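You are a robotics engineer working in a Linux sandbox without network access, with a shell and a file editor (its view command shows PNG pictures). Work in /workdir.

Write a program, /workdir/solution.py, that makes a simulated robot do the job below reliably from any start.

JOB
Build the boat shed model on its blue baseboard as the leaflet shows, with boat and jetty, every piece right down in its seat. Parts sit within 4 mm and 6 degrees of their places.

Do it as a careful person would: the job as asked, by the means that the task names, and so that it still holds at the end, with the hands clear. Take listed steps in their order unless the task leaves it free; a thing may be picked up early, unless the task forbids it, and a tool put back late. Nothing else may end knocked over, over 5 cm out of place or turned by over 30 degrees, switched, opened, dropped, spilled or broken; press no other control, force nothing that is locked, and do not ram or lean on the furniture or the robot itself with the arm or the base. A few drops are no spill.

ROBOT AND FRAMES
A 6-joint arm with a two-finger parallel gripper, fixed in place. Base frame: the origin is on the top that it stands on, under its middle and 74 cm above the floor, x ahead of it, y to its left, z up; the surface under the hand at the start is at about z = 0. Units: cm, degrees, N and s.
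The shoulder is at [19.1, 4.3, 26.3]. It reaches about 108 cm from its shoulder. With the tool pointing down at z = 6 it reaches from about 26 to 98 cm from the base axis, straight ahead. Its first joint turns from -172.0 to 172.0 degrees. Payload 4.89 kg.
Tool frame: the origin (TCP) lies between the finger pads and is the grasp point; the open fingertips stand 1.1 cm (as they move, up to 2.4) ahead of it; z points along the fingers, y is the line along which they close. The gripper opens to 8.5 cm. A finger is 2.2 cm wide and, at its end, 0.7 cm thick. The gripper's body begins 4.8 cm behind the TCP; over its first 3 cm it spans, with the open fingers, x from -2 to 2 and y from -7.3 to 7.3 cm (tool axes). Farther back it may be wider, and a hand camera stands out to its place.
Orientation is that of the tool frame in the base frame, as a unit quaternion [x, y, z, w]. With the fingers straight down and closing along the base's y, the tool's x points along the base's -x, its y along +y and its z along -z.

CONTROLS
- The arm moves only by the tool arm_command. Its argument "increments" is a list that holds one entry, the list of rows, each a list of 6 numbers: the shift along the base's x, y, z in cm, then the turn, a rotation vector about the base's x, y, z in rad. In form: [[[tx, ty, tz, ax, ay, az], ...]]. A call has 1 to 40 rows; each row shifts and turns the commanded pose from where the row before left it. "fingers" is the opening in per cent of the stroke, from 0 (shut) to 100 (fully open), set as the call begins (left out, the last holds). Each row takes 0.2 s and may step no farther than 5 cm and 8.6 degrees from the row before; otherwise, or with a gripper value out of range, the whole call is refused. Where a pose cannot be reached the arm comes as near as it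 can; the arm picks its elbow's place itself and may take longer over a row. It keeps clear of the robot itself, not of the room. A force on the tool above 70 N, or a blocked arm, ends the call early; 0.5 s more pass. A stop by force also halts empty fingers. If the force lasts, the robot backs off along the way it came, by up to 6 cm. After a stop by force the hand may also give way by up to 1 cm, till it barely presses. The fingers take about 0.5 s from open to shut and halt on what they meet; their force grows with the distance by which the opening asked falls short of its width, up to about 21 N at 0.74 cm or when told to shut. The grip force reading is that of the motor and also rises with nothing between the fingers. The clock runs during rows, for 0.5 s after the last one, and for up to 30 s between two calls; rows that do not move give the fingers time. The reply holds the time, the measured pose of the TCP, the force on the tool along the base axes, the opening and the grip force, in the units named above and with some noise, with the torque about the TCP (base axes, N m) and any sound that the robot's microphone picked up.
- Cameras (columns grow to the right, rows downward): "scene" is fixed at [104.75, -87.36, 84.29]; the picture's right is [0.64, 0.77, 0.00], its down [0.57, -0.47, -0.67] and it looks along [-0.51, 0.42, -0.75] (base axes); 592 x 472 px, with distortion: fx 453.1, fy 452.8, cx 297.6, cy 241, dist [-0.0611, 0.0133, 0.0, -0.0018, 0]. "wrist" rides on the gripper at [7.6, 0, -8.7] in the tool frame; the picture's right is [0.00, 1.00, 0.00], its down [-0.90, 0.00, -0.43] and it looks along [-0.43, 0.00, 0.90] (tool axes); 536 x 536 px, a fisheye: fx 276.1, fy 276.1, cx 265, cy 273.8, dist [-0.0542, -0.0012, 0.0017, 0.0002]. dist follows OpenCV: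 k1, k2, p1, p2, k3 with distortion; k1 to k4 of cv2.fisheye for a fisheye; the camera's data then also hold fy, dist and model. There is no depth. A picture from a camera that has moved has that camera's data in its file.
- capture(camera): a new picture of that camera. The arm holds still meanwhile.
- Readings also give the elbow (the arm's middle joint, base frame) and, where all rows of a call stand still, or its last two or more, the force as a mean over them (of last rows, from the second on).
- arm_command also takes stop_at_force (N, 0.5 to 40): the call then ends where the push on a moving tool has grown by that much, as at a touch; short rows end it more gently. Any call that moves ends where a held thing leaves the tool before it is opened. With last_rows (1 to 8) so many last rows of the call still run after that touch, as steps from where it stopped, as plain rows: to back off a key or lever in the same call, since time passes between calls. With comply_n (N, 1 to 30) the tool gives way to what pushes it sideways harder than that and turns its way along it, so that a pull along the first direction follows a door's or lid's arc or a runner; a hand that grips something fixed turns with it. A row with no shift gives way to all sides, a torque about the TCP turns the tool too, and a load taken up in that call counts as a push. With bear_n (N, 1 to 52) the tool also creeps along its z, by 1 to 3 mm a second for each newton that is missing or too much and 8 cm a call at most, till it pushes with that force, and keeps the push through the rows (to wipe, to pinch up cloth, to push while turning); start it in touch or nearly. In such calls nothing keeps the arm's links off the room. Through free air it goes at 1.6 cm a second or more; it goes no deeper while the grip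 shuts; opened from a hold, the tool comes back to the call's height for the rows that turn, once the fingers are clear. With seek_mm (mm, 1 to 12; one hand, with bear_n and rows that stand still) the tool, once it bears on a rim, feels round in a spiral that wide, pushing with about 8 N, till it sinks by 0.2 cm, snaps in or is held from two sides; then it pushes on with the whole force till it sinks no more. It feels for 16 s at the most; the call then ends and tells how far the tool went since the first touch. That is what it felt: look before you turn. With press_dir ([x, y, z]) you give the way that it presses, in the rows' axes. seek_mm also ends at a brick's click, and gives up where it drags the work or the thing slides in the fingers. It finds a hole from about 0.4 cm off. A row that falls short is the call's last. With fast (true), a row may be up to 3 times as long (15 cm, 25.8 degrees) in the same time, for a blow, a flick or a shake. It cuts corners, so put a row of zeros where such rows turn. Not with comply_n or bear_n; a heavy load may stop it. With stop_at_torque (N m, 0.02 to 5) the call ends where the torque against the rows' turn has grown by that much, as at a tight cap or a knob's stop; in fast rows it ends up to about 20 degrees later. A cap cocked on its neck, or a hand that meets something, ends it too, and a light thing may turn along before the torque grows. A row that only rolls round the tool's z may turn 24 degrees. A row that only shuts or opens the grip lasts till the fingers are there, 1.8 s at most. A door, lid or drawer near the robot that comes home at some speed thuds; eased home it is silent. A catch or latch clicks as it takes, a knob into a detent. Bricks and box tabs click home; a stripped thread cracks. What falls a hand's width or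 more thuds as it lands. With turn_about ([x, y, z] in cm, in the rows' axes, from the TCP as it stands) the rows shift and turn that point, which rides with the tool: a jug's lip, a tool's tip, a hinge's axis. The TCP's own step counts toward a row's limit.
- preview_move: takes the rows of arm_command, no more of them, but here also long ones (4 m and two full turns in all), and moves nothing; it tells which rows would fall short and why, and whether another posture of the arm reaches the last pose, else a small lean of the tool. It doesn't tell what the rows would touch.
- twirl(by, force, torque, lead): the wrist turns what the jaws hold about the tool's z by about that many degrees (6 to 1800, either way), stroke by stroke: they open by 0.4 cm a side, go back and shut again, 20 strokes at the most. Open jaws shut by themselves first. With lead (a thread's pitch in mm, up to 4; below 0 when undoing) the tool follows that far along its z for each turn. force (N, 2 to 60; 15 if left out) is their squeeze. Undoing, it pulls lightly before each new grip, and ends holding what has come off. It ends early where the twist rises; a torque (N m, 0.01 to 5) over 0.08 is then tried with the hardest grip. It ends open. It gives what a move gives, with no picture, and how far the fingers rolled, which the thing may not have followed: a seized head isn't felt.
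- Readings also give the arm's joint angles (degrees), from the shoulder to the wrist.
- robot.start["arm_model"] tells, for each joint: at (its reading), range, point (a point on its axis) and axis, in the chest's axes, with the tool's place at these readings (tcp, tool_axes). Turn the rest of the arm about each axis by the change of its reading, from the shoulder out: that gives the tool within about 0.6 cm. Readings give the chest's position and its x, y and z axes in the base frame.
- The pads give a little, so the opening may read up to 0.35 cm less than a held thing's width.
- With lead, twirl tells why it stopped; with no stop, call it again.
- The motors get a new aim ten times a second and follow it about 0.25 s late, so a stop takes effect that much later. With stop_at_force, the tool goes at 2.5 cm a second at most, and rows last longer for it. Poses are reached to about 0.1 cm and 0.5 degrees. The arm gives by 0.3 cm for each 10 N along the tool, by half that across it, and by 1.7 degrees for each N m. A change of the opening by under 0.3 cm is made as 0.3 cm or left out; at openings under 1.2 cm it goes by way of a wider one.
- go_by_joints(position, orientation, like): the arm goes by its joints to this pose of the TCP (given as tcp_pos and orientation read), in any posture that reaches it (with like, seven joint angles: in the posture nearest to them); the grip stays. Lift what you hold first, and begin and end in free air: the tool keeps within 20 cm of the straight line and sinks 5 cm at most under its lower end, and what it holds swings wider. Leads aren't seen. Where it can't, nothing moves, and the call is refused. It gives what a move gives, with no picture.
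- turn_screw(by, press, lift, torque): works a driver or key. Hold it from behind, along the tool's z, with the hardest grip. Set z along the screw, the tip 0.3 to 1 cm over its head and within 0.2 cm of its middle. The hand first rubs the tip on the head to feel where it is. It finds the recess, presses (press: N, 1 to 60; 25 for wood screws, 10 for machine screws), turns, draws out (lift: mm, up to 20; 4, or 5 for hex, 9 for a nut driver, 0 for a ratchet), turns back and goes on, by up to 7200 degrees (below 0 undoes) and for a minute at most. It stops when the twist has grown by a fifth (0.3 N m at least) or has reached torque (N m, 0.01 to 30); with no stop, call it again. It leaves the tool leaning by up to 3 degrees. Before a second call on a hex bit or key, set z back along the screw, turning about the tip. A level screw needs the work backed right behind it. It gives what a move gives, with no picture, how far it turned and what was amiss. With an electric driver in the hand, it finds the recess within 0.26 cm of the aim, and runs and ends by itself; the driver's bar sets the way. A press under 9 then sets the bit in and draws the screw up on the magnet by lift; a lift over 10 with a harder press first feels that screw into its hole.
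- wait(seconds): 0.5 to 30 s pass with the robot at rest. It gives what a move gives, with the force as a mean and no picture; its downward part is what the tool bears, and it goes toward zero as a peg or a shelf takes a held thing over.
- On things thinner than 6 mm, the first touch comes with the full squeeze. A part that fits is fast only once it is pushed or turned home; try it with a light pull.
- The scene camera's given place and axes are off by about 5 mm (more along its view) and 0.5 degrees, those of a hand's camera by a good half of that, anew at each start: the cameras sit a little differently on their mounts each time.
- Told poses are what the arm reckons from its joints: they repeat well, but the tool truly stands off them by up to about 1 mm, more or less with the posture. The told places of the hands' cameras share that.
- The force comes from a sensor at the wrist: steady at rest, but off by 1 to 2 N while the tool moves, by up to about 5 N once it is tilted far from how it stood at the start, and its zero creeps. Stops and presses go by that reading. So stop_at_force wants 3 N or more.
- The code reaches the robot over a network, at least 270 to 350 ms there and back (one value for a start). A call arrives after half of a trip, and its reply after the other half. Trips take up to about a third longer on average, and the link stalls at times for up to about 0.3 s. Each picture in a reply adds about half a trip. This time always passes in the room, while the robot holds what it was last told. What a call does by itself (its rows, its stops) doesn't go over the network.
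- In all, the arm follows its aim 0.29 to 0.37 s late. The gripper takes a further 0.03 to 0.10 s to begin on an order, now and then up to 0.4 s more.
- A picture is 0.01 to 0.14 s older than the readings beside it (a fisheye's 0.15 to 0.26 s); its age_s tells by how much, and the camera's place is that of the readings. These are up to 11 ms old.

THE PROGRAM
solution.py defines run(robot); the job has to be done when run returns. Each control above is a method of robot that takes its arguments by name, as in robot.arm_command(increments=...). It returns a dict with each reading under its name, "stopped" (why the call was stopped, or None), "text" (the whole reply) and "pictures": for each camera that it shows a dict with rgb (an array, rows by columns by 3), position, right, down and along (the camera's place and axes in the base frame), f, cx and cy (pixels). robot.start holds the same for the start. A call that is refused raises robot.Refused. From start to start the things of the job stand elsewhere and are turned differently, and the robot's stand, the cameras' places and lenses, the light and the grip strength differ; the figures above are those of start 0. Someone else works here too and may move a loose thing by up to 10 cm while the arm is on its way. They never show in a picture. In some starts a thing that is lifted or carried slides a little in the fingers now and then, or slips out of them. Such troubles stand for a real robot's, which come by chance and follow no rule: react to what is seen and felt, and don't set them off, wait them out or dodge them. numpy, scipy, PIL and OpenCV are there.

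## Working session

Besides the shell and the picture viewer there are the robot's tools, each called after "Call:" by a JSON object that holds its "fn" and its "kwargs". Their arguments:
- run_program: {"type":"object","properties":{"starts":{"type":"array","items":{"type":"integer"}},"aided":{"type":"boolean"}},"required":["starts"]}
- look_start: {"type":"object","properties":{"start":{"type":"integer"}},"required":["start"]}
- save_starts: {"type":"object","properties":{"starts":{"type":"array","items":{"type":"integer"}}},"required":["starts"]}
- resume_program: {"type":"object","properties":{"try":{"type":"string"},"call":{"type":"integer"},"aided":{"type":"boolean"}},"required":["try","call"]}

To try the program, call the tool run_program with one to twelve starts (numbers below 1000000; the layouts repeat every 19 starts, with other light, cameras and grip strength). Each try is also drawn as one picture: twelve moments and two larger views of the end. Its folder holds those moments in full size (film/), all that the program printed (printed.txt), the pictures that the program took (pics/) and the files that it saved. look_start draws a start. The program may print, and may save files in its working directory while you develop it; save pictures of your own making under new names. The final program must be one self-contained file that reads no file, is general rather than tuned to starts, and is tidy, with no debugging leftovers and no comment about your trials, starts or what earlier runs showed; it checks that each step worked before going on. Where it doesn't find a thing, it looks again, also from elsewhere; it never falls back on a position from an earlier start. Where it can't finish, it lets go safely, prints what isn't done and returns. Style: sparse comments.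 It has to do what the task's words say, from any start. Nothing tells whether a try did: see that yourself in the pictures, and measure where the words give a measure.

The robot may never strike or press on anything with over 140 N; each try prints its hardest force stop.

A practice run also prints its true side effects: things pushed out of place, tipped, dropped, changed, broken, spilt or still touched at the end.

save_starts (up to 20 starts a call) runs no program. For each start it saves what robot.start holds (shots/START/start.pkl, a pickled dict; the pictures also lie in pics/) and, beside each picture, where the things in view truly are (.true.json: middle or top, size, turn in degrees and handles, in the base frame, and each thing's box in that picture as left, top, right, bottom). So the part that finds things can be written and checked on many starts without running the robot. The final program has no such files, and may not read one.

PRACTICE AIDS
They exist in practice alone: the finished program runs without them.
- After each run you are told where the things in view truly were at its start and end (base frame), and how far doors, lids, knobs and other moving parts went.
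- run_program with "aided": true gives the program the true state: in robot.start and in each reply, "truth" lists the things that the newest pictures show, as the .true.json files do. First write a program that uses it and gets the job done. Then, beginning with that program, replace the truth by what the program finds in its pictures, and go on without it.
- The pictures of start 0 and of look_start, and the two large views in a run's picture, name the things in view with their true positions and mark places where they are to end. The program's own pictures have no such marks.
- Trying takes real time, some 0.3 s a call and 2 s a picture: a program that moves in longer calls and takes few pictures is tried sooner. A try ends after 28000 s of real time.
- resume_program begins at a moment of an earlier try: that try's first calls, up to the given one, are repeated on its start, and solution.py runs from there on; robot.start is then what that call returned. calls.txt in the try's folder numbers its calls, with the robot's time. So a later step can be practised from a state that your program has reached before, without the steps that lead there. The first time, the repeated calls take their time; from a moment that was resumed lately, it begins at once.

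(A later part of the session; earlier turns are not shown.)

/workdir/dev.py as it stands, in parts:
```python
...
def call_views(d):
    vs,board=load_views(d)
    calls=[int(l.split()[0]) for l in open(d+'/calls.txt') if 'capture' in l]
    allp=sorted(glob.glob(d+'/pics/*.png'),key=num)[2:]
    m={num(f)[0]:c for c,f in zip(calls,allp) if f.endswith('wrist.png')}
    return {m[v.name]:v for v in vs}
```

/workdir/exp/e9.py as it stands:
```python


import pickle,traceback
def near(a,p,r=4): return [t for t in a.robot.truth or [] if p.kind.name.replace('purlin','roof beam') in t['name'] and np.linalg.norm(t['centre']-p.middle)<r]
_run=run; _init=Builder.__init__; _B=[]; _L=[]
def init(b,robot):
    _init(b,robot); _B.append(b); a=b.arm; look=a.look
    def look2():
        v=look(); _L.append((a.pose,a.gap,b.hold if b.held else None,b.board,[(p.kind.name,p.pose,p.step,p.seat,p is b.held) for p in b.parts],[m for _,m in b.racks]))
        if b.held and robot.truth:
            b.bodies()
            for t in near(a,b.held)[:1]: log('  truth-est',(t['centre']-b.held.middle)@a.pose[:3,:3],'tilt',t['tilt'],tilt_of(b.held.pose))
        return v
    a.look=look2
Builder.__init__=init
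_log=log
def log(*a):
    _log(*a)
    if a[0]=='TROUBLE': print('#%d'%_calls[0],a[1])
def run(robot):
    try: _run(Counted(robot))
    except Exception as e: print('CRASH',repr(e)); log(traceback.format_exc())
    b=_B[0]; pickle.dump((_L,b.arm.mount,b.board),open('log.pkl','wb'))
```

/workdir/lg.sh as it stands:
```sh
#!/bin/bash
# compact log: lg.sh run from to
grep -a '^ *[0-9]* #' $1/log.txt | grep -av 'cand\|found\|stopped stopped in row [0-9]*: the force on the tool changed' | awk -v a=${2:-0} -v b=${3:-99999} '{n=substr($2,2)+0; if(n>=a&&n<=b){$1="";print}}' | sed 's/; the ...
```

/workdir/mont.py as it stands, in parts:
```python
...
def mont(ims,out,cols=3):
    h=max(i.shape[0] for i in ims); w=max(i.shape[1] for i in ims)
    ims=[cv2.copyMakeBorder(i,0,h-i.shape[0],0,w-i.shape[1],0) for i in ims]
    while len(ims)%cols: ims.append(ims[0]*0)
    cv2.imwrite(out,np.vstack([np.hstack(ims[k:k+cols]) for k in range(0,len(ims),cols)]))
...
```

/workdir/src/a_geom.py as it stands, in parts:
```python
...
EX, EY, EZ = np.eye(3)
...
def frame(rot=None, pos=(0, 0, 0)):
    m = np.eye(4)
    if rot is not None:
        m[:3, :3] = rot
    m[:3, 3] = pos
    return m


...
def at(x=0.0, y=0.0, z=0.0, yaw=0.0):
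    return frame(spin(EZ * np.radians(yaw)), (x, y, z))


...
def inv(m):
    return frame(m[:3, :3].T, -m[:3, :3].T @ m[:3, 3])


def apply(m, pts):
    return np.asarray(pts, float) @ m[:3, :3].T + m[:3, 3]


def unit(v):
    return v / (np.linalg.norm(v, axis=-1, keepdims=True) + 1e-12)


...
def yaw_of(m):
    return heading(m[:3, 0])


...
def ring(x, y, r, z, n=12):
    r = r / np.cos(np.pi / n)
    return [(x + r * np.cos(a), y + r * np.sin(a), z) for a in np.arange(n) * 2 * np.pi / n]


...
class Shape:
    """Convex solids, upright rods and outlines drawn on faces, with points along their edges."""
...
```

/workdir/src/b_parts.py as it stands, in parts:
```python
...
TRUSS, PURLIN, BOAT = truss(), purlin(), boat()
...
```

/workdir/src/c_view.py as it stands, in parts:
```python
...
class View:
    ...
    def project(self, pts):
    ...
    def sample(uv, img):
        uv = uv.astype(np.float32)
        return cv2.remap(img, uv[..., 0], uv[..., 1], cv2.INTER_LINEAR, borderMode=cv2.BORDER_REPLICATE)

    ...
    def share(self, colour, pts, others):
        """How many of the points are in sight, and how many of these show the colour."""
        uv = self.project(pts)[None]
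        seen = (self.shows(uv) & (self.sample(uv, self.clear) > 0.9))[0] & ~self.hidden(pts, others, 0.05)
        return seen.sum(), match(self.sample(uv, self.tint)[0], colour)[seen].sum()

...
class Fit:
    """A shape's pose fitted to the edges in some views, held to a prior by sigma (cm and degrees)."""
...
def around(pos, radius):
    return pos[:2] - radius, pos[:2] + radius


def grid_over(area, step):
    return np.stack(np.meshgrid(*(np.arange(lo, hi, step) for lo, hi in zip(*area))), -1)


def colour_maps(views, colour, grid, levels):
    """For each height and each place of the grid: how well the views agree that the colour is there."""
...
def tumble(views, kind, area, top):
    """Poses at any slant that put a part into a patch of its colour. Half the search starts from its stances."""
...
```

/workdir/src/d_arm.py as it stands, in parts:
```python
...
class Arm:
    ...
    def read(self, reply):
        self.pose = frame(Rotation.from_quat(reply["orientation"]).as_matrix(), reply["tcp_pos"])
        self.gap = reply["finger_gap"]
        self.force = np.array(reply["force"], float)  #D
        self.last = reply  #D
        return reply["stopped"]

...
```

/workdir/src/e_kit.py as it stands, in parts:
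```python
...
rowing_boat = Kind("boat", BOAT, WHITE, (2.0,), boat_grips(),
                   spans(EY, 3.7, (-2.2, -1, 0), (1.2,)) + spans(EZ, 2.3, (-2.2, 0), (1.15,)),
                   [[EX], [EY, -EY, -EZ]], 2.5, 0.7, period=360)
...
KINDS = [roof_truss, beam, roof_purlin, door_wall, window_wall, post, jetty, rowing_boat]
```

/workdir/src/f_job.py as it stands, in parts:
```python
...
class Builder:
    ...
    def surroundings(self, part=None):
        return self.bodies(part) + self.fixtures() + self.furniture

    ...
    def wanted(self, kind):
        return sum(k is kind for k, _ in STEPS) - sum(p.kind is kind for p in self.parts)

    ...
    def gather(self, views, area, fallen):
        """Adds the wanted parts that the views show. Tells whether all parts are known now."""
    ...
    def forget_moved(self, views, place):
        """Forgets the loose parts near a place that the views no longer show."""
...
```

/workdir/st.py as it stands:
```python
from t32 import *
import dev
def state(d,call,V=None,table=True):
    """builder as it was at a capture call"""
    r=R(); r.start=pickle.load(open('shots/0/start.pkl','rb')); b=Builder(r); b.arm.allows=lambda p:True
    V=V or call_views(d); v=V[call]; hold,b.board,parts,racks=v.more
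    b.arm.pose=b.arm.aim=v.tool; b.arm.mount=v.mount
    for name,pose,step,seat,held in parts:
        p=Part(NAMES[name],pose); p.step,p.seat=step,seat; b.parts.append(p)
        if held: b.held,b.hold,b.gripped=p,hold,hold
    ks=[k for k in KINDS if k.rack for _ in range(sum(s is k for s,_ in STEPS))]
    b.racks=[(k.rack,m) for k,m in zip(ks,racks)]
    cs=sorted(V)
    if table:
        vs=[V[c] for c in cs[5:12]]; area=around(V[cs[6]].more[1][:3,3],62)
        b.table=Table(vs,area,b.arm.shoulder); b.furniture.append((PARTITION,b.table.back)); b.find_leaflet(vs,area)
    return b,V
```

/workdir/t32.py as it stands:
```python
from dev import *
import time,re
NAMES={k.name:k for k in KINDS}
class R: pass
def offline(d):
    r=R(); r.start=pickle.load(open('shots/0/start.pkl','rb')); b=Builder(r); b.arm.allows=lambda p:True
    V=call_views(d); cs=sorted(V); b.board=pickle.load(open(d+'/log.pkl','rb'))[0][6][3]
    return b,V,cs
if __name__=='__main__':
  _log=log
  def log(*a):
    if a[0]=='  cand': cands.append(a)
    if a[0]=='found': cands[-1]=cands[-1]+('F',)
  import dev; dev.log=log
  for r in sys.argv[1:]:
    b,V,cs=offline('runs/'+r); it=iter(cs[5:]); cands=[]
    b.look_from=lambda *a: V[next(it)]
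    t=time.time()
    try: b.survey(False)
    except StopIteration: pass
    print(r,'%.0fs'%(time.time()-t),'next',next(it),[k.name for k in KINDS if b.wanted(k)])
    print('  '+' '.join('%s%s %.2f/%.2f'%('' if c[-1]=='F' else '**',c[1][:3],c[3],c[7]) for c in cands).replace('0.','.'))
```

View /workdir/tmp/o.png

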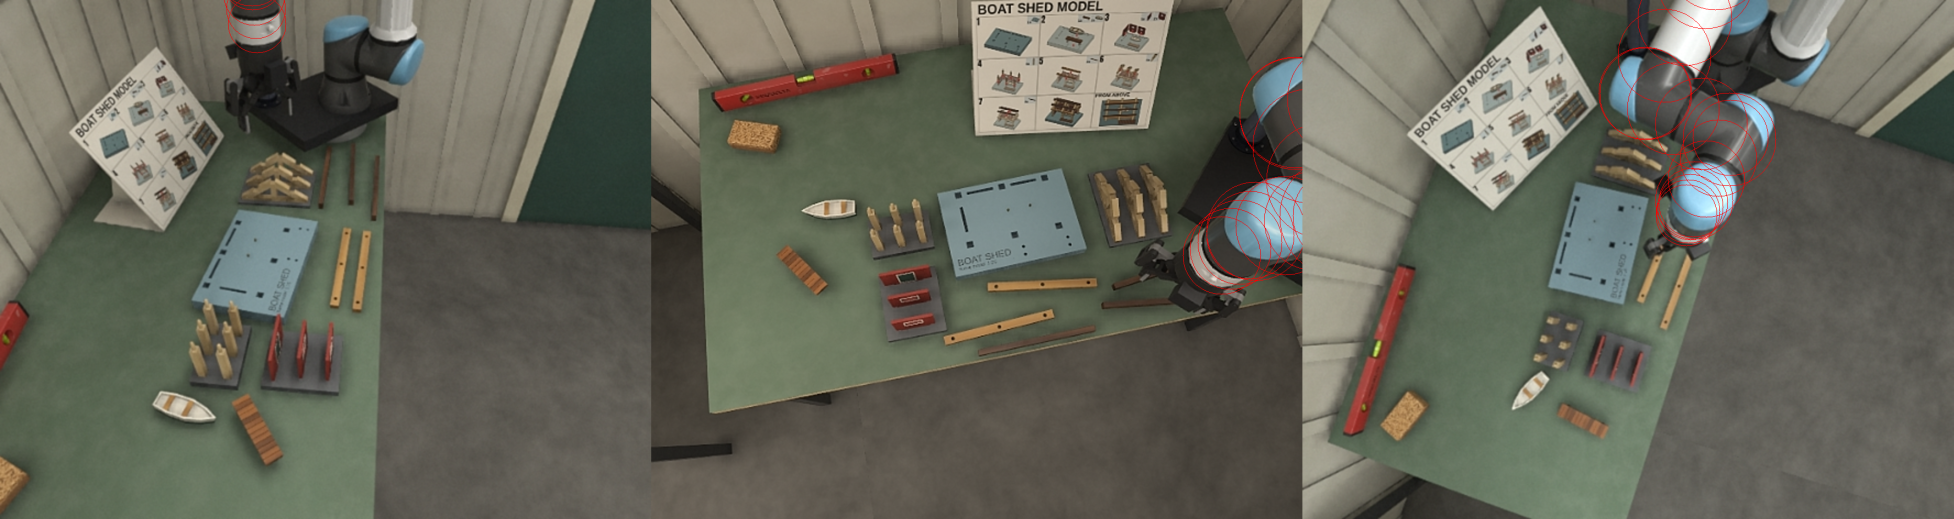

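```bash
cd /workdir; cat src/c_view.py
```

```text
# ---------------------------------------------------------------- cameras and edge fitting

def match(tint, colour):
    misses = [((np.maximum(np.maximum(lo - tint, tint - hi), 0) / np.float32([0.03, 0.03, 0.12])) ** 2).sum(-1)
              for lo, hi in np.float32(colour).reshape(-1, 3, 2).swapaxes(1, 2)]
    return np.exp(-0.5 * np.min(misses, 0))


class View:
    def __init__(self, pic, mount=None, blockers=()):
        u, _, vt = np.linalg.svd(np.array([pic["right"], pic["down"], pic["along"]], float).T)
        self.told = frame(u @ vt, pic["position"])
        self.mount = np.eye(4) if mount is None else mount
        self.focal = np.array([pic["f"], pic.get("fy", pic["f"])])
        self.centre = np.array([pic["cx"], pic["cy"]])
        self.dist = np.array(pic.get("dist", np.zeros(5)), float)
        self.fisheye = pic.get("model") == "fisheye"
        self.img = np.asarray(pic["rgb"], np.float32)
        self.size = np.array(self.img.shape[1::-1])
        self.blockers = list(blockers)

    @property
    def pose(self):
        return self.told @ self.mount

    def project(self, pts):
        q = apply(inv(self.pose), pts)
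        k = self.dist
        if self.fisheye:
            r = np.hypot(q[..., 0], q[..., 1]) + 1e-9
            t = np.minimum(np.arctan2(r, q[..., 2]), 1.5)
            t2 = t * t
            xy = q[..., :2] * (t * (1 + t2 * (k[0] + t2 * (k[1] + t2 * (k[2] + t2 * k[3])))) / r)[..., None]
        else:
            a, b = (np.clip(q[..., i] / np.maximum(q[..., 2], 1e-3), -1.2, 1.2) for i in (0, 1))
            r2 = a * a + b * b
            g = 1 + r2 * (k[0] + r2 * (k[1] + r2 * k[4]))
            xy = np.stack([a * g + 2 * k[2] * a * b + k[3] * (r2 + 2 * a * a),
                           b * g + k[2] * (r2 + 2 * b * b) + 2 * k[3] * a * b], -1)
        return xy * self.focal + self.centre

    def shows(self, uv, margin=6):
        ok = ((uv > margin) & (uv < self.size - 1 - margin)).all(-1)
        if self.fisheye:
            ok &= np.linalg.norm(uv - self.centre, axis=-1) < self.size[0] / 2 - 8 - margin
        return ok

    @staticmethod
    def sample(uv, img):
        uv = uv.astype(np.float32)
        return cv2.remap(img, uv[..., 0], uv[..., 1], cv2.INTER_LINEAR, borderMode=cv2.BORDER_REPLICATE)

    def light(self):
        """The picture in linear light, where blur leaves an edge in its place."""
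        return (self.img / 255) ** 2.2

    def tint(self):
        """Log red/green, log blue/green and log brightness, each relative to the green table top."""
        log = np.log(cv2.GaussianBlur(self.img, (0, 0), 0.6) + 4)
        tint = np.dstack([log[..., 0] - log[..., 1], log[..., 2] - log[..., 1], log[..., 1]])
        red, blue, bright = np.moveaxis(tint, -1, 0)
        green = (red + blue < -0.22) & (red < 0) & (blue < -0.04) & (bright > 3.7)
        return tint - (np.median(tint[green], 0) if green.sum() > 500 else np.float32([-0.12, -0.19, 4.7]))

    def clear(self):
        """1 where the picture shows the room, 0 on the hand and outside the lens."""
        uv = np.stack(np.meshgrid(*map(np.arange, self.size)), -1)
        clear = self.shows(uv, 1).astype(np.uint8)
        for shape, pose in self.blockers:
            for solid in shape.solids:
                rim = np.vstack([np.linspace(a, b, 5) for a, b in itertools.combinations(solid, 2)])
                cv2.fillConvexPoly(clear, cv2.convexHull(self.project(apply(pose, rim)).astype(np.int32)), 0)
        return cv2.erode(clear, np.ones((7, 7), np.uint8)).astype(np.float32)

    def share(self, colour, pts, others):
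        """How many of the points are in sight, and how many of these show the colour."""
        uv = self.project(pts)[None]
        seen = (self.shows(uv) & (self.sample(uv, self.clear) > 0.9))[0] & ~self.hidden(pts, others, 0.05)
        return seen.sum(), match(self.sample(uv, self.tint)[0], colour)[seen].sum()

    def hidden(self, pts, bodies, grow):
        eye, out = self.pose[:3, 3], np.zeros(len(pts), bool)
        rays = unit(pts - eye)
        for shape, pose in bodies:
            middle = apply(pose, shape.middle) - eye
            near = middle @ middle - (rays @ middle) ** 2 < (np.linalg.norm(shape.size) / 2 + 0.3) ** 2
            if near.any():
                back = inv(pose)
                out[near] |= shape.hides(apply(back, pts[near]), apply(back, eye), grow)
        return out

    def without(self, bodies):
        """The same view with these bodies blanked out."""
        other = copy.copy(self)
        other.blockers = self.blockers + bodies
        other.__dict__.pop("clear", None)
        return other


class Edges:
    """The visible edge points of a shape in one view, each with the picture's contrast across it."""
    STEP = 0.5

    def __init__(self, view, shape, pose, others=(), reach=4.0):
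        self.view = view
        eye = apply(inv(pose), view.pose[:3, 3])
        side = unit(np.cross(shape.tan, shape.pts - eye))
        local = shape.pts + side * shape.radius[:, None]
        keep = view.shows(view.project(apply(pose, local)))
        ray = unit(local - eye)
        keep &= np.abs((ray * shape.tan).sum(1)) < 0.985
        keep &= np.abs((ray * shape.face).sum(1)) >= 0.12 * np.linalg.norm(shape.face, axis=1)
        keep[keep] = ~shape.hides(local[keep], eye, -0.004)
        keep[keep] = ~view.hidden(apply(pose, local[keep]), view.blockers, 0.12)
        keep[keep] = ~view.hidden(apply(pose, local[keep]), others, -0.01)
        self.local, edge = local[keep], shape.edge[keep]
        self.count = len(self.local)
        if not self.count:
            return
        pts = apply(pose, self.local)
        # The points of one edge share their error, far ones blur together and low ones merge with their shadow.
        self.vote = np.where(pts[:, 2] < 0.5, 0.15, 1) / (1 + np.bincount(edge)[edge] / 5)
        self.vote /= 1 + (np.linalg.norm(self.local - eye, axis=1) / 42) ** 6
        self.uv = view.project(pts)
        tan = unit(view.project(pts + 0.01 * shape.tan[keep] @ pose[:3, :3].T) - self.uv)
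        self.normal = tan[:, ::-1] * (1, -1)
        self.half = int(reach / self.STEP) + 6
        across = np.arange(-self.half, self.half + 1)[None, :, None] * self.STEP * self.normal[:, None]
        strip = sum(view.sample((self.uv + s * tan)[:, None] + across, view.light) for s in (-1.2, 0, 1.2)) / 3
        slope = ndimage.gaussian_filter1d(strip, 1.3, axis=1, order=1) / self.STEP
        grey = slope.mean(2, keepdims=True)
        self.contrast = np.sqrt(grey[..., 0] ** 2 + 1.5 * ((slope - grey) ** 2).sum(2))
        light = ndimage.gaussian_filter1d(strip.mean(2), 3, axis=1) + 0.004
        self.merit = self.contrast * 116 / light ** 0.545
        if shape.colour is not None:
            own = match(view.sample(self.uv[:, None] + across, view.tint), shape.colour)
            self.merit *= 0.3 + 0.7 * ndimage.gaussian_filter1d(ndimage.maximum_filter1d(own, 11, axis=1), 1, axis=1)
        self.strength = np.tanh(self.merit / (255 * (light ** 0.455).mean(1, keepdims=True) + 30) * 22)

    def rows(self, pose):
        """Points in the base frame, their shift across the edge in pixels, and its gradient."""
        pts = apply(pose, self.local)
        uv = self.view.project(pts)
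        grad = np.stack([((self.view.project(pts + 0.01 * e) - uv) * self.normal).sum(1) for e in np.eye(3)], 1)
        return pts, ((uv - self.uv) * self.normal).sum(1), grad * 100

    def peaks(self, shift, window):
        """The strongest edge near each predicted place: its shift and a weight."""
        c = self.contrast
        offsets = np.arange(-self.half, self.half + 1) * self.STEP
        is_peak = np.zeros(c.shape, bool)
        is_peak[:, 1:-1] = (c[:, 1:-1] > c[:, :-2]) & (c[:, 1:-1] >= c[:, 2:])
        off = (offsets - shift[:, None]) / window
        merit = np.where(is_peak & (np.abs(off) < 1), self.merit * (1 - 0.7 * off ** 2), 0)
        k = np.clip(merit.argmax(1), 1, c.shape[1] - 2)
        i = np.arange(len(k))
        a, b, d = c[i, k - 1], c[i, k], c[i, k + 1]
        fine = np.clip(0.5 * (a - d) / np.minimum(a - 2 * b + d, -1e-6), -0.5, 0.5)
        weight = np.where(merit[i, k] > 0, np.clip(self.strength[i, k] * 1.5 - 0.3, 0, 1), 0)
        return offsets[k] + fine * self.STEP, weight


def twist_rows(pts, grad, pose):
    return np.c_[grad @ pose[:3, :3], np.cross(pts - pose[:3, 3], grad) @ pose[:3, :3]]


def nudged(pose, step):
    return pose @ frame(spin(step[3:]), step[:3])


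def offset(base, pose):
    d = inv(base) @ pose
    return np.r_[d[:3, 3], rotvec(d)]


def spreads(sigma):
    return np.maximum(np.r_[sigma[:3], np.radians(sigma[3:])], 1e-5)


def robust(err, scale):
    return np.clip(1 - (err / scale) ** 2, 0, 1) ** 2


def search(views, shape, pose, span, others=()):
    """Best match of the edges among poses within the span (cm and degrees, in the shape's axes)."""
    span = spreads(span)
    arm = np.linalg.norm(shape.pts, axis=1).max()
    near = min(np.linalg.norm(v.pose[:3, 3] - pose[:3, 3]) / v.focal[0] for v in views)
    reach = min(45.0, (np.linalg.norm(span[:3]) + arm * np.linalg.norm(span[3:])) / near + 2)
    sets = [e for e in (Edges(v, shape, pose, others, reach) for v in views) if e.count]
    if not sets:
        return pose
    jac = np.vstack([twist_rows(*e.rows(pose)[::2], pose) for e in sets]) / Edges.STEP
    strength = np.vstack([e.strength for e in sets])
    votes = np.cumsum(np.concatenate([e.vote for e in sets]))
    pick = np.searchsorted(votes, np.linspace(0, votes[-1], min(2 * len(jac), 400)))
    jac, strength, half = jac[pick], strength[pick], sets[0].half
    strength = strength - 0.5 * ndimage.uniform_filter1d(strength, 17, axis=1)
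    rng = np.random.default_rng(0)
    steps = np.vstack([np.zeros(6), rng.uniform(-1, 1, (3000, 6)) * span])
    for blur in (2.5, 1.5, 0.8, 0.5):
        smooth = ndimage.gaussian_filter1d(strength, blur, axis=1)
        k = np.clip(np.rint(steps @ jac.T).astype(int) + half, 0, 2 * half)
        merit = smooth[np.arange(len(jac)), k].mean(1) - 0.004 * ((steps / span) ** 2).sum(1)
        best = steps[np.argsort(-merit)[:30]]
        jitter = np.minimum(span / 3, blur / np.sqrt((jac ** 2).mean(0) + 1e-9))
        steps = np.vstack([best, np.repeat(best, 30, 0) + rng.normal(size=(900, 6)) * jitter])
    return nudged(pose, best[0])


class Fit:
    """A shape's pose fitted to the edges in some views, held to a prior by sigma (cm and degrees)."""

    def __init__(self, views, shape, pose, sigma, others=(), span=None, pivot=None):
        local = np.eye(4) if pivot is None else inv(pivot) @ pose
        shape, pose = shape.moved(local), pose @ inv(local)
        prior, stiff = pose, 1 / spreads(sigma) ** 2
        if span is not None:
            pose = search(views, shape, pose, span, others)
        self.count, self.score, self.evidence, self.support = 0, 0.0, 0.0, np.zeros(6)
        for windows in ((2.5, 2.0, 1.5), (1.5, 1.2, 1.2)):
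            sets = [e for e in (Edges(v, shape, pose, others) for v in views) if e.count]
            for window in windows if sets else ():
                jac, err, weight = [], [], []
                for e in sets:
                    pts, shift, grad = e.rows(pose)
                    found, w = e.peaks(shift, window)
                    jac.append(twist_rows(pts, grad, pose))
                    err.append(found - shift)
                    weight.append(w)
                jac, err, weight = np.vstack(jac), np.concatenate(err), np.concatenate(weight)
                vote, step = np.concatenate([e.vote for e in sets]), np.zeros(6)
                for _ in range(3):
                    w = vote * weight * robust(err - jac @ step, window) / 0.4 ** 2
                    info = jac.T @ (jac * w[:, None]) + np.diag(stiff)
                    step = np.linalg.solve(info, jac.T @ (w * err) - stiff * offset(prior, pose))
                pose = nudged(pose, step)
                agree = np.minimum(2 * weight, 1) * (np.abs(err - jac @ step) < 0.8)
                self.count, self.score, self.evidence = len(err), agree @ vote / vote.sum(), (agree - 0.55) @ vote
                self.support = (agree * vote) @ jac ** 2 / (vote @ jac ** 2 + 1e-9)
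        self.pose = pose @ local


def calibrate(views, poses, shape, mount):
    """Fits the hand camera's mount, in place, and a level shape's pose to the poses that the single views give it."""
    stiff = 1 / np.r_[spreads((9, 9, 0.3, 0.1, 0.1, 9)), spreads((0.5, 0.5, 0.8, 0.7, 0.7, 0.7))] ** 2
    pose = first = level(poses[0], 3)
    for turn in range(4):
        edges = [Edges(view, shape, pose if turn else own) for view, own in zip(views, poses)]
        sets = [(e, *e.peaks(np.zeros(e.count), 1.5)) for e in edges if e.count]
        for k in range(4):
            jac, err, weight = [], [], []
            for e, found, w in sets:
                pts, shift, grad = e.rows(pose)
                jac.append(np.c_[twist_rows(pts, grad, pose), -twist_rows(pts, grad, e.view.pose)])
                err.append(found - shift)
                weight.append(w)
            jac, err, weight = np.vstack(jac), np.concatenate(err), np.concatenate(weight)
            w = weight * (robust(err, 1.5) if turn or k > 1 else 1) / 0.6 ** 2
            pull = np.r_[offset(first, pose), offset(np.eye(4), mount)]
            step = np.linalg.solve(jac.T @ (jac * w[:, None]) + np.diag(stiff), jac.T @ (w * err) - stiff * pull)
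            pose = nudged(pose, step[:6])
            mount[:] = nudged(mount, step[6:])
    return pose, float(np.sqrt((w * err ** 2).sum() / w.sum()))


def around(pos, radius):
    return pos[:2] - radius, pos[:2] + radius


def grid_over(area, step):
    return np.stack(np.meshgrid(*(np.arange(lo, hi, step) for lo, hi in zip(*area))), -1)


def colour_maps(views, colour, grid, levels):
    """For each height and each place of the grid: how well the views agree that the colour is there."""
    layers = [np.dstack([match(v.tint, colour) * v.clear, v.clear]) for v in views]
    maps = []
    for z in levels:
        pts = np.dstack([grid, np.full(grid.shape[:2], z)])
        total = 0
        for view, layer in zip(views, layers):
            uv = view.project(pts)
            weight = view.shows(uv, 1) * (30 / np.linalg.norm(pts - view.pose[:3, 3], axis=2)) ** 2
            total = total + view.sample(uv, layer) * weight[..., None]
        maps.append(((total[..., 0] + 0.002) / (total[..., 1] + 0.008)) ** 2)
    return np.float32(maps)


def spot(views, marks, area, count, period=180, step=0.25, spacing=2.0):
    """Places (merit, x, y, yaw) in the area where each set of marks (colour, points) falls on its colour."""
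    grid = grid_over(area, step)
    radius = max(np.linalg.norm(pts[:, :2], axis=1).max() for _, pts in marks)
    pad, sets = int(radius / step) + 2, []
    for colour, pts in marks:
        levels, level_of = np.unique(pts[:, 2].round(1), return_inverse=True)
        maps = np.pad(colour_maps(views, colour, grid, levels), ((0, 0), (pad, pad), (pad, pad)))
        sets.append((pts, level_of, maps))
    own, level_of, maps = sets[0]
    near = ndimage.maximum_filter(maps[level_of[0]], int(2 * np.linalg.norm(own[0, :2]) / step) + 7)
    rows, cols = np.nonzero(near[pad:-pad, pad:-pad] > 0.15)
    if not len(rows):
        return []
    flat = (rows + pad) * maps.shape[2] + cols + pad
    best, best_yaw = np.zeros(len(flat)), np.zeros(len(flat))
    for yaw in np.arange(0, period, np.degrees(1.5 * step / radius) if radius > 1 else period):
        merit = 1
        for pts, level_of, maps in sets:
            cells = np.rint(apply(at(yaw=yaw), pts)[:, :2] / step).astype(int)
            hops = (level_of * maps.shape[1] + cells[:, 1]) * maps.shape[2] + cells[:, 0]
            merit = merit * sum(maps.ravel()[flat + hop] for hop in hops) / len(hops)
        best_yaw[merit > best] = yaw
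        best = np.maximum(best, merit)
    xy, found = grid[rows, cols], []
    while len(found) < count and best.max() > 0.15:
        top = best.max()
        tied = np.flatnonzero((best > top - 0.02) & (np.linalg.norm(xy - xy[best.argmax()], axis=1) < spacing))
        k = tied[np.linalg.norm(xy[tied] - xy[tied].mean(0), axis=1).argmin()]
        found.append((float(top), *xy[k], best_yaw[k]))
        local = apply(inv(at(*xy[k], 0, best_yaw[k])), np.c_[xy, np.zeros(len(xy))])
        best[(np.abs(local[:, :2]) < np.abs(own[:, :2]).max(0) + spacing / 2).all(1)] = 0
        best[tied] = 0
    return found


def tumble(views, kind, area, top):
    """Poses at any slant that put a part into a patch of its colour. Half the search starts from its stances."""
    step = max(0.3, (area[1] - area[0]).max() / 250)
    volume = np.pad(colour_maps(views, kind.colour, grid_over(area, step), np.arange(0, top, step)).T, 1)
    origin, rng = np.r_[area[0], 0] - step, np.random.default_rng(0)
    seeds = np.argwhere(volume > 0.35) * step + origin
    if not len(seeds):
        return
    middle, n = kind.core.mean(0), 20000
    pts, stances = kind.core - middle, [stance[:3, :3] for _, stance in kind.stances]
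    rots = np.vstack([Rotation.random(n, rng).as_matrix(),
                      spin(np.outer(rng.uniform(0, 2 * np.pi, n), EZ)) @ rng.choice(stances, n)])
    places = rng.choice(seeds, 2 * n) - np.einsum("nij,nj->ni", rots, rng.choice(pts, 2 * n))

    def merit(rots, places, blur):
        cells = np.rint((pts @ rots.swapaxes(-1, -2) + places[..., None, :] - origin) / step).astype(int)
        flat = np.ravel_multi_index(tuple(np.moveaxis(cells, -1, 0)), volume.shape, "clip")
        return blurred[blur].ravel()[flat].mean(-1)

    blurred = {blur: ndimage.gaussian_filter(volume, blur / step) for blur in (0.6, 0.3, 0.15)}
    best = np.argsort(-merit(rots, places, 0.6))[:200]
    rots, places, each = rots[best], places[best], np.arange(200)
    levers = np.linalg.norm(np.cross(pts[:, None], np.eye(3)), axis=2).max(0)
    for blur in np.repeat(list(blurred), 6):
        steps = rng.normal(size=(200, 40, 6)) * blur * rng.uniform(0, 2, (200, 40, 6)) ** 2
        steps[:, 0] = 0
        new_rots = rots[:, None] @ spin((steps[..., 3:] / levers).reshape(-1, 3)).reshape(200, 40, 3, 3)
        new_places = places[:, None] + steps[..., :3] @ rots.swapaxes(1, 2)
        merits = merit(new_rots, new_places, blur)
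        best = merits.argmax(1)
        rots, places, merits = new_rots[each, best], new_places[each, best], merits[each, best]
    clouds = []
    for k in np.argsort(-merits):
        cloud = pts @ rots[k].T + places[k]
        if merits[k] > 0.15 and all(cdist(cloud, other).min(1).max() > 1.6 for other in clouds):
            clouds.append(cloud)
            yield frame(rots[k], places[k] - rots[k] @ middle)
```

```bash
cd /workdir; cat t60.py; OMP_NUM_THREADS=1 python3 t60.py 037_start136 85 90 93 96 99 132
```

```text
from st import *
d='runs/'+sys.argv[1]
V=call_views(d)
ims=[]
for c in map(int,sys.argv[2:]):
    v=V[c]
    im=v.img[:440,:,::-1]; im=(255*(im/255)**.75).astype(np.uint8); im=cv2.resize(im,None,fx=1.15,fy=1.15,interpolation=cv2.INTER_CUBIC)
    cv2.putText(im,str(c),(3,20),0,.7,(0,255,255),2); ims.append(im)
mont(ims,'tmp/o.png',3)
```

View /workdir/tmp/o.png

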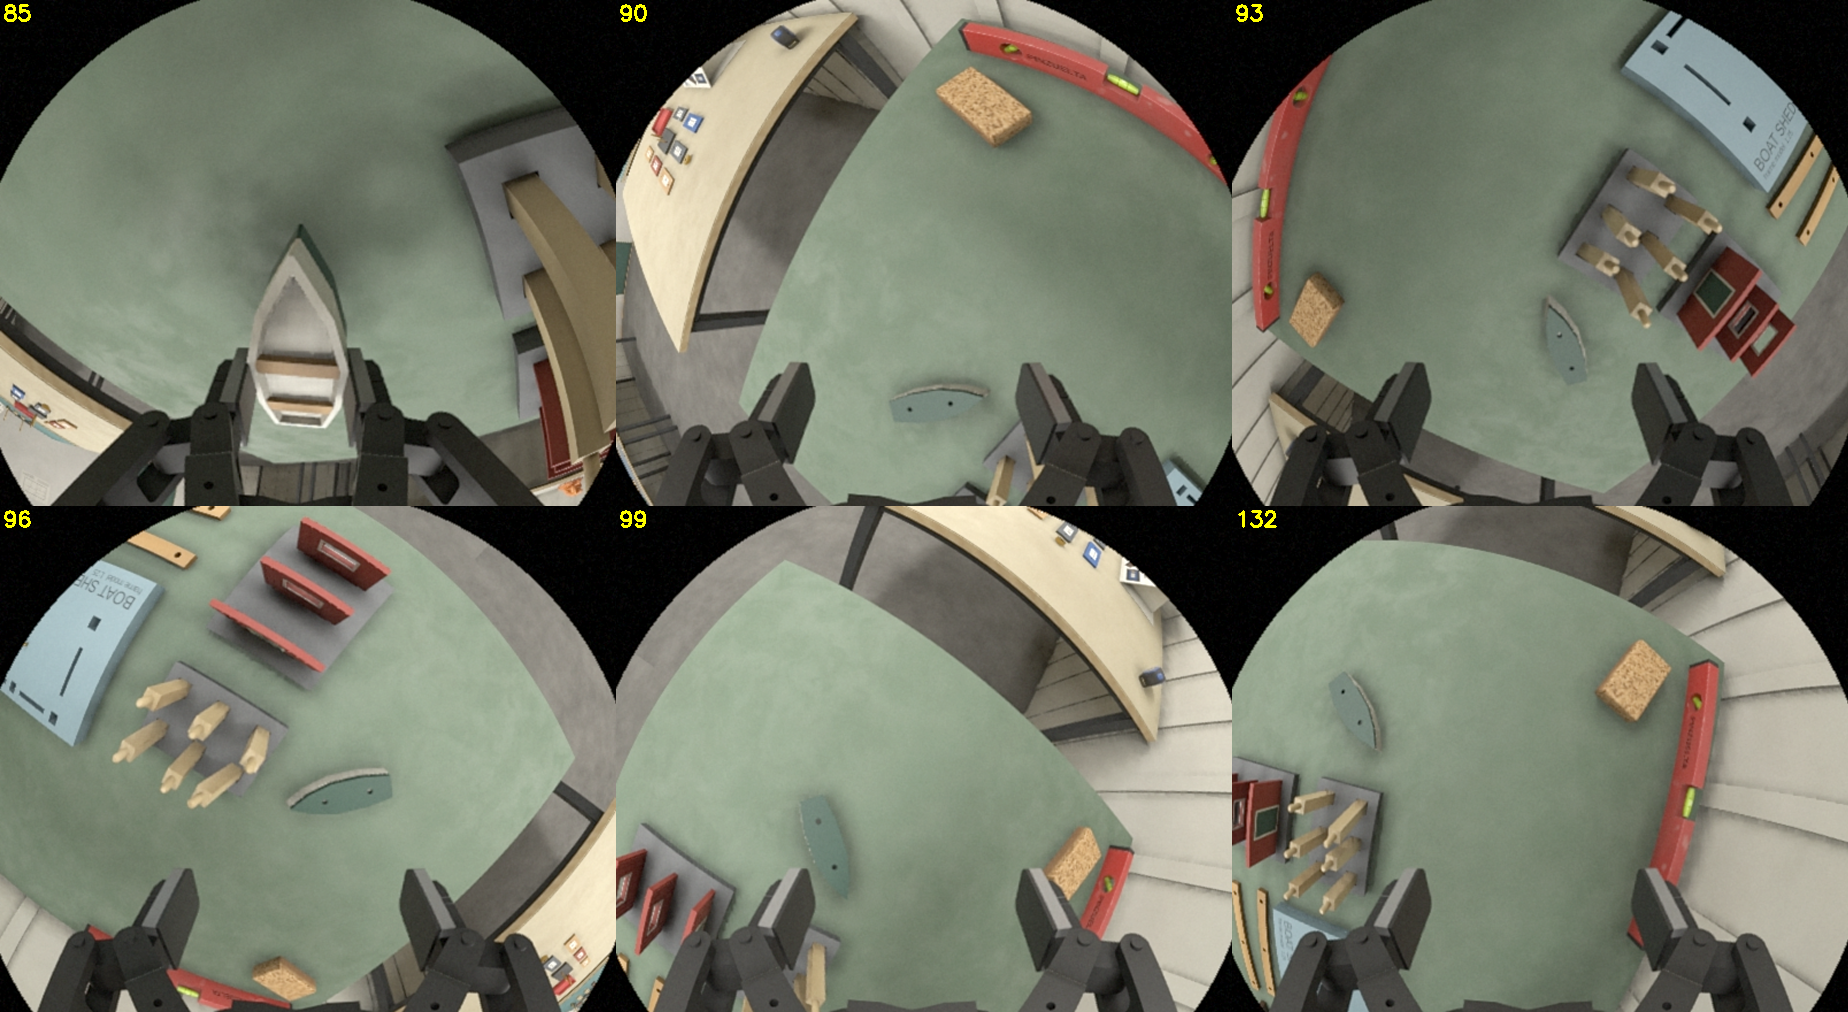

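```bash
cd /workdir; sed -n 1,87p src/b_parts.py; ./lg.sh runs/037_start136 86 260 190 | grep -i "post" | head; cat > t84.py <<'E'
from st import *
V=call_views('runs/037_start136')
pose=at(62.8,-79.8,2.35,-176)
pts=apply(pose,np.array([(x,y,0) for x in np.arange(-3.5,3,0.5) for y in (-0.9,-0.6,0.6,0.9)]))
for c in (90,93,96,99,103,106,109,112,132,135):
    v=V[c]; uv=v.project(pts)[None]
    if v.sample(uv,v.clear).min()>.9:
        t=v.sample(uv,v.tint)[0]; print(c,np.percentile(t,[10,50,90],axis=0).T.round(3).tolist())
E
OMP_NUM_THREADS=1 python3 t84.py
```

```text
# ---------------------------------------------------------------- the kit
# Each part's origin is under its middle, x along its length. The baseboard's is on its top face.

SOCKETS = [(x, y) for y in (8.5, -3.5) for x in (-10, 0, 10)]
BOARD = Shape([box(-14.5, 14.5, -10, 10, -3, 0)], creases=False, loops=(
    [rect(0, 0, 29, 20, 0)]
    + [rect(x, y, 1.48, 1.48, 0) for x, y in SOCKETS]
    + [rect(-5, 8.5, 6.08, 0.68, 0), rect(5, 8.5, 6.08, 0.68, 0), rect(-10, 2.5, 0.68, 6.08, 0)]
    + [ring(x, y, 0.35, 0, 8) for x in (1.2, 11.2) for y in (-6.5, -8.3)]))
POST = Shape([box(-0.7, 0.7, -0.7, 0.7, 0, 9.5)], rods=[(0, 0, 0.34, 9.5, 11.35)], step=0.15)
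BEAM = Shape([box(-11.8, 11.8, -0.9, 0.9, 0, 1.2)], loops=[ring(x, 0, 0.38, 1.2) for x in (-10, 0, 10)], step=0.25)


def wall(half, trim):
    x, z0, z1 = trim
    return Shape([box(-half, half, -0.3, 0.3, 1.2, 8.4), box(-3, 3, -0.3, 0.3, 0, 1.3)],
                 loops=[[(-x, y, z0), (x, y, z0), (x, y, z1), (-x, y, z1)] for y in (-0.33, 0.33)], step=0.15)


def truss():
    def roof(x):
        return 1.2 + 0.7 * (8.5 - x)
    half = [[(8.5, 1.2), (5.25, roof(5.25)), (5.25, 1.37), (5.5, 1.2)],
            [(5.5, 1.2), (5.5, 3.0), (3.95, 3.0), (3.95, 2.28)],
            [(3.95, 2.28), (3.95, roof(3.95)), (0.65, roof(0.65)), (0.65, 4.6)]]
    solids = [box(-8.5, 8.5, -0.7, 0.7, 0, 1.2), box(-0.65, 0.65, -0.7, 0.7, 1.2, 5.8)]
    solids += [slab([(s * x, z) for x, z in part], 1, -0.7, 0.7) for part in half for s in (-1, 1)]
    return Shape(solids, step=0.25)


def purlin():
    feet = [(-12.5, -10.75), (-9.25, -0.75), (0.75, 9.25), (10.75, 12.5)]
    return Shape([box(-12.5, 12.5, -0.6, 0.6, 0.4, 1.9)] + [box(a, b, -0.6, 0.6, 0, 0.5) for a, b in feet], step=0.25)


def boat():
    def around(side, z):
        return [(x, y, z) for x, y in side] + [(x, -y, z) for x, y in side[-2::-1]]
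    rim = around([(-5.95, 1.4), (-2.95, 1.9), (0.65, 1.9), (3.55, 1.15), (5.95, 0)], 2.3)
    well = around([(-5.65, 1.15), (-2.93, 1.6), (0.61, 1.6), (3.45, 0.87), (5.25, 0)], 2.3)
    band = around([(-5.95, 1.34), (-2.95, 1.82), (0.65, 1.82), (3.32, 1.1), (5.53, 0)], 0.8)
    keel = around([(-5.95, 1.31), (-2.95, 1.78), (0.65, 1.78), (3.19, 1.08), (5.3, 0)], 0)
    return Shape([np.array(rim + keel)], loops=[rim, well, band, keel], creases=False, step=0.2)


WINDOW_WALL, DOOR_WALL = wall(4.1, (1.95, 4.1, 6.85)), wall(5.1, (1.85, 1.25, 7.2))
TRUSS, PURLIN, BOAT = truss(), purlin(), boat()
JETTY = Shape([box(-6.48, 6.48, -1.6, 1.6, 3.5, 3.8), box(-6.42, 6.42, -1.51, 1.51, 2.8, 3.75)],
              rods=[(x, y, 0.3, 0.1, 2.8) for x in (-5, 5) for y in (-0.9, 0.9)], step=0.2)


# ---------------------------------------------------------------- the furniture and the hand

STAND = Shape([box(-15.5, 15.3, -22, 22, 7, 10)], creases=False)
PARTITION = Shape([box(0, 50, -200, 200, 0, 200)], creases=False)
LEAFLET = Shape([slab([(0, 0), (0, 0.3), (15, 26.3), (15, 0)], 1, -21, 21)], creases=False,
                loops=[[(0, -21, 0.3), (0, 21, 0.3), (15, 21, 26.3), (15, -21, 26.3)]], step=0.5)


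def tip_ahead(gap):
    return np.sqrt(5.7 ** 2 - (gap / 2 - 0.6) ** 2) - 3.3


def hand_solids(gap):
    g, tip = gap / 2, tip_ahead(gap)
    solids = [box(-1.6, 1.6, -4.2, 4.2, -9, -5.3), box(-3.75, 3.75, -4.2, 4.2, -14, -8)]
    for s in (-1, 1):
        outer = [(g + 0.15, tip - 4.0), (g + 2.9, tip - 4.0), (max(g + 3.2, 5.9), tip - 7.2), (4, -9), (g + 0.15, -6)]
        inner = [(g + 0.1, tip - 5.3), (g + 1.4, tip - 4.9), (2, -9), (0.6, -9), (0.6, -6.5)]
        solids += [box(-1.1, 1.1, s * (g + 0.02), s * (g + 0.7), tip - 4.0, tip),
                   box(-0.8, 0.8, s * (g + 0.7), s * (g + 1.45), tip - 4.0, tip - 0.65),
                   slab([(s * y, z) for y, z in outer], 0, -1.4, 1.4),
                   slab([(s * y, z) for y, z in inner], 0, -1.95, 1.95)]
    return solids


@functools.lru_cache(maxsize=None)
def hand_shape(gap):
    return Shape(hand_solids(gap), creases=False)


@functools.lru_cache(maxsize=None)
def hand_skin(gap):
    fittings = [box(3.5, 9.8, -1.6, 1.6, -12, -8.1), box(-7.2, -3.5, -2, 2, -13.5, -8.3)]
    return skin(hand_solids(gap) + fittings)
 #99 forgot post [52.42 -75.02 0.42 | yaw 44.0 tilt 0.1 0.0] 0.16
 #164 preview would fall short: row 3, 4 (row 3: the arm would meet the robot's body; short by 2.1 cm and 0.0 degrees; another posture of the arm reaches the last pose)
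90 [[-0.051, -0.041, -0.031], [0.078, 0.09, 0.095], [-0.049, -0.039, -0.031]]
93 [[-0.035, -0.023, -0.016], [0.085, 0.092, 0.099], [-0.018, -0.003, 0.009]]
96 [[-0.121, -0.107, -0.09], [0.046, 0.055, 0.06], [-0.232, -0.181, -0.143]]
99 [[-0.112, -0.093, -0.079], [0.053, 0.061, 0.071], [-0.343, -0.284, -0.252]]
103 [[-0.047, -0.04, -0.032], [0.081, 0.088, 0.094], [-0.061, -0.047, -0.04]]
106 [[-0.034, -0.026, -0.019], [0.081, 0.087, 0.096], [-0.041, -0.027, -0.014]]
109 [[-0.117, -0.105, -0.081], [0.046, 0.057, 0.065], [-0.198, -0.17, -0.138]]
112 [[-0.107, -0.09, -0.077], [0.052, 0.063, 0.07], [-0.287, -0.256, -0.229]]
132 [[-0.04, -0.032, -0.025], [0.081, 0.086, 0.093], [-0.047, -0.037, -0.025]]
135 [[-0.034, -0.024, -0.014], [0.086, 0.093, 0.1], [-0.022, 0.005, 0.03]]
```

```bash
cd /workdir; cat > t85.py <<'E'
from st import *
b,V=state('runs/037_start136',99)
vs=[V[c] for c in (90,93,96,99)]
flip=rowing_boat.flip
best=None
for dy in (0,180):
  f=Fit(vs,BOAT,at(62.8,-79.8,0,-176+dy)@flip,(1,1,.1,.3,.3,6),b.surroundings(),(0.8,0.8,0,0,0,5))
  print(f.pose.round(2)[:3,3],yaw_of(f.pose),f.score,f.count,f.support.round(2),f.evidence)
  if best is None or f.score>best.score: best=f
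g=grid_over(((-7,-3),(7,3)),0.025); pts=apply(best.pose,np.dstack([g,np.zeros(g.shape[:2])]))
ims=[v.sample(v.project(pts),v.img)[...,::-1].astype(np.uint8).copy() for v in vs+[V[c] for c in (103,106,109,112)]]
for im in ims:
    for x in range(-6,7): cv2.line(im,(int((x+7)*40),0),(int((x+7)*40),12 if x else 25),(0,0,255),1)
    cv2.line(im,(0,120),(15,120),(0,0,255),1)
mont(ims,'tmp/o.png',2)
E
OMP_NUM_THREADS=1 python3 t85.py
```

```text
leaflet pos [  1.098 -45.799   0.037] yaw -152.15 tilt [0.01 0.02] 0.98 244
[ 62.75 -79.77   2.28] -176.2073332059601 0.9090973984287298 855 [0.97 0.9  0.97 0.85 0.99 0.9 ] 47.54203996298795
[ 63.52 -79.61   2.28] 14.590350360951646 0.4509441891302582 928 [0.36 0.48 0.42 0.45 0.35 0.4 ] -13.793023639413319
```

View /workdir/tmp/o.png

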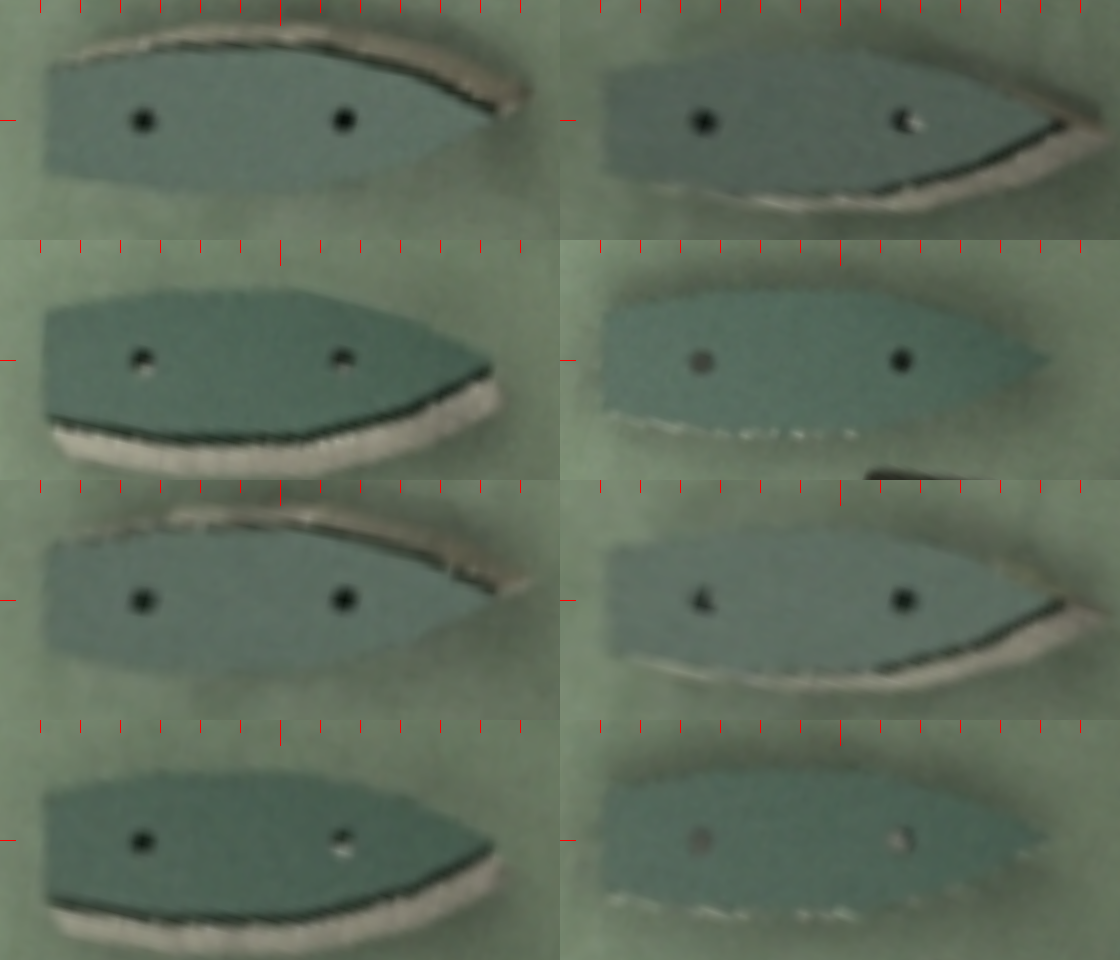

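```bash
cd /workdir; cat > ed.py <<'E'
class Ed:
    def __init__(s,f): s.f='src/'+f; s.s=open(s.f).read()
    def __enter__(s): return s
    def __call__(s,old,new):
        assert s.s.count(old)==1,(s.s.count(old),old); s.s=s.s.replace(old,new)
    def __exit__(s,t,*a):
        if t is None: open(s.f,'w').write(s.s)
E
python3 - <<'E'
from ed import Ed
with Ed('b_parts.py') as r:
    r('''    return Shape([np.array(rim + keel)], loops=[rim, well, band, keel], creases=False, step=0.2)
''','''    holes = [ring(x, 0, 0.3, 0) for x in (-3.43, 1.57)]
    return Shape([np.array(rim + keel)], loops=[rim, well, band, keel] + holes, creases=False, step=0.2)
''')
with Ed('e_kit.py') as r:
    r('''WHITE = (0.12, 0.2), (0.0, 0.14), (0.1, 1.1)
''','''WHITE = (0.12, 0.2), (0.0, 0.14), (0.1, 1.1)
TEAL = (-0.16, -0.075), (0.05, 0.1), (-0.9, 0.0)
GLOSSY_TEAL = (-0.07, -0.02), (0.085, 0.11), (-0.3, 0.1)
''')
    r('''    levels: heights at which it is sought by colour; foot, rack: how it is stored.
''','''    underside: its colour from below, if that differs; levels: heights at which it is sought by colour.
    foot, rack: how it is stored.
''')
    r('''                 probes=((0.14, 0), (0, 0.14))):
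        self.name, self.shape, self.colour = name, shape, colour
        shape.colour = None if shape is BOAT else colour
''','''                 probes=((0.14, 0), (0, 0.14)), underside=()):
        self.name, self.shape, self.colour, self.underside = name, shape, colour, underside
        shape.colour = None if underside else colour
''')
    r('''    def distance(self, a, b):
''','''    def colour_from(self, eye):
        """The colour that it shows toward a point in its own frame."""
        rise = unit(eye)[2] if self.underside else 1
        return self.colour * bool(rise > -0.75) + self.underside * bool(rise < -0.2)

    def distance(self, a, b):
''')
    r('''[[EX], [EY, -EY, -EZ]], 2.5, 0.7, period=360)''','''[[EX], [EY, -EY, -EZ]], 2.5, 0.7, period=360, underside=TEAL + GLOSSY_TEAL)''')
with Ed('c_view.py') as r:
    r('''    volume = np.pad(colour_maps(views, kind.colour, grid_over(area, step), np.arange(0, top, step)).T, 1)
''','''    volume = np.pad(colour_maps(views, colour, grid_over(area, step), np.arange(0, top, step)).T, 1)
''')
    r('''def tumble(views, kind, area, top):
    """Poses at any slant that put a part into a patch of its colour. Half the search starts from its stances."""
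    step = max(0.3, (area[1] - area[0]).max() / 250)
''','''def tumble(views, kind, area, top):
    """Poses at any slant that put a part into a patch of its colour. Half the search starts from its stances."""
    colour, step = kind.colour + kind.underside, max(0.3, (area[1] - area[0]).max() / 250)
''')
with Ed('f_job.py') as r:
    r('''        seen, right = np.sum([v.share(kind.colour, apply(fit.pose, kind.inside), others) for v in views], 0)
''','''        pts, back = apply(fit.pose, kind.inside), inv(fit.pose)
        seen, right = np.sum([v.share(kind.colour_from(apply(back, v.pose[:3, 3])), pts, others) for v in views], 0)
''')
E
./build.sh exp/e9.py; cat > t86.py <<'E'
from st import *
import time
V=call_views('runs/037_start136')
for cs,r in (((90,93,96,99),22),((103,106,109,112),22),((116,119,122,125,128,132,135),62)):
    b,_=state('runs/037_start136',cs[-1],V)
    vs=[V[c] for c in cs]; t=time.time()
    if cs[0]==90: b.forget_moved(vs,np.array([60,-80,0]))
    print(cs,[k.name for k in KINDS if b.wanted(k)])
    print(b.gather(vs,around(np.array([60,-80,0]) if r<30 else b.board[:3,3],r),True),time.time()-t)
E
OMP_NUM_THREADS=1 python3 t86.py | cut -c1-170
```

```text
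leaflet pos [  1.098 -45.799   0.037] yaw -152.15 tilt [0.01 0.02] 0.98 244
  cand post pos [ 49.131 -71.679   0.417] yaw 43.67 tilt [-0.03 -0.02] 0.77 516 [0.801 0.814] 0.93 1.28
forgot post pos [ 52.419 -75.024   0.423] yaw 44.01 tilt [0.06 0.02] 0.16
  cand post pos [ 55.789 -71.611   0.435] yaw 44.42 tilt [0.26 0.  ] 0.89 605 [0.956 0.849] 0.97 1.48
  cand post pos [ 52.488 -68.305   0.423] yaw 43.98 tilt [0.14 0.08] 0.76 487 [0.864 0.704] 0.97 1.27
(90, 93, 96, 99) ['post', 'boat']
  cand post pos [ 52.645 -75.079   0.54 ] yaw 44.70 tilt [-9.29  8.58] 0.85 577 [0.911 0.832] 0.94 1.42
found post pos [ 52.645 -75.079   0.54 ] yaw 44.70 tilt [-9.29  8.58] 0.85 None
  cand boat pos [ 62.755 -79.761   2.272] yaw -176.14 tilt [-0.57  0.17] 0.90 952 [0.917 0.895] 0.75 1.50
found boat pos [ 62.755 -79.761   2.272] yaw -176.14 tilt [-0.57  0.17] 0.90 None
True 24.363210439682007
leaflet pos [  1.098 -45.799   0.037] yaw -152.15 tilt [0.01 0.02] 0.98 244
(103, 106, 109, 112) ['boat']
  cand boat pos [ 62.77  -79.785   2.218] yaw -176.04 tilt [-0.64  0.64] 0.89 970 [0.943 0.872] 0.76 1.49
found boat pos [ 62.77  -79.785   2.218] yaw -176.04 tilt [-0.64  0.64] 0.89 None
True 18.109342098236084
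leaflet pos [  1.098 -45.799   0.037] yaw -152.15 tilt [0.01 0.02] 0.98 244
(116, 119, 122, 125, 128, 132, 135) ['boat']
False 17.50491714477539
```

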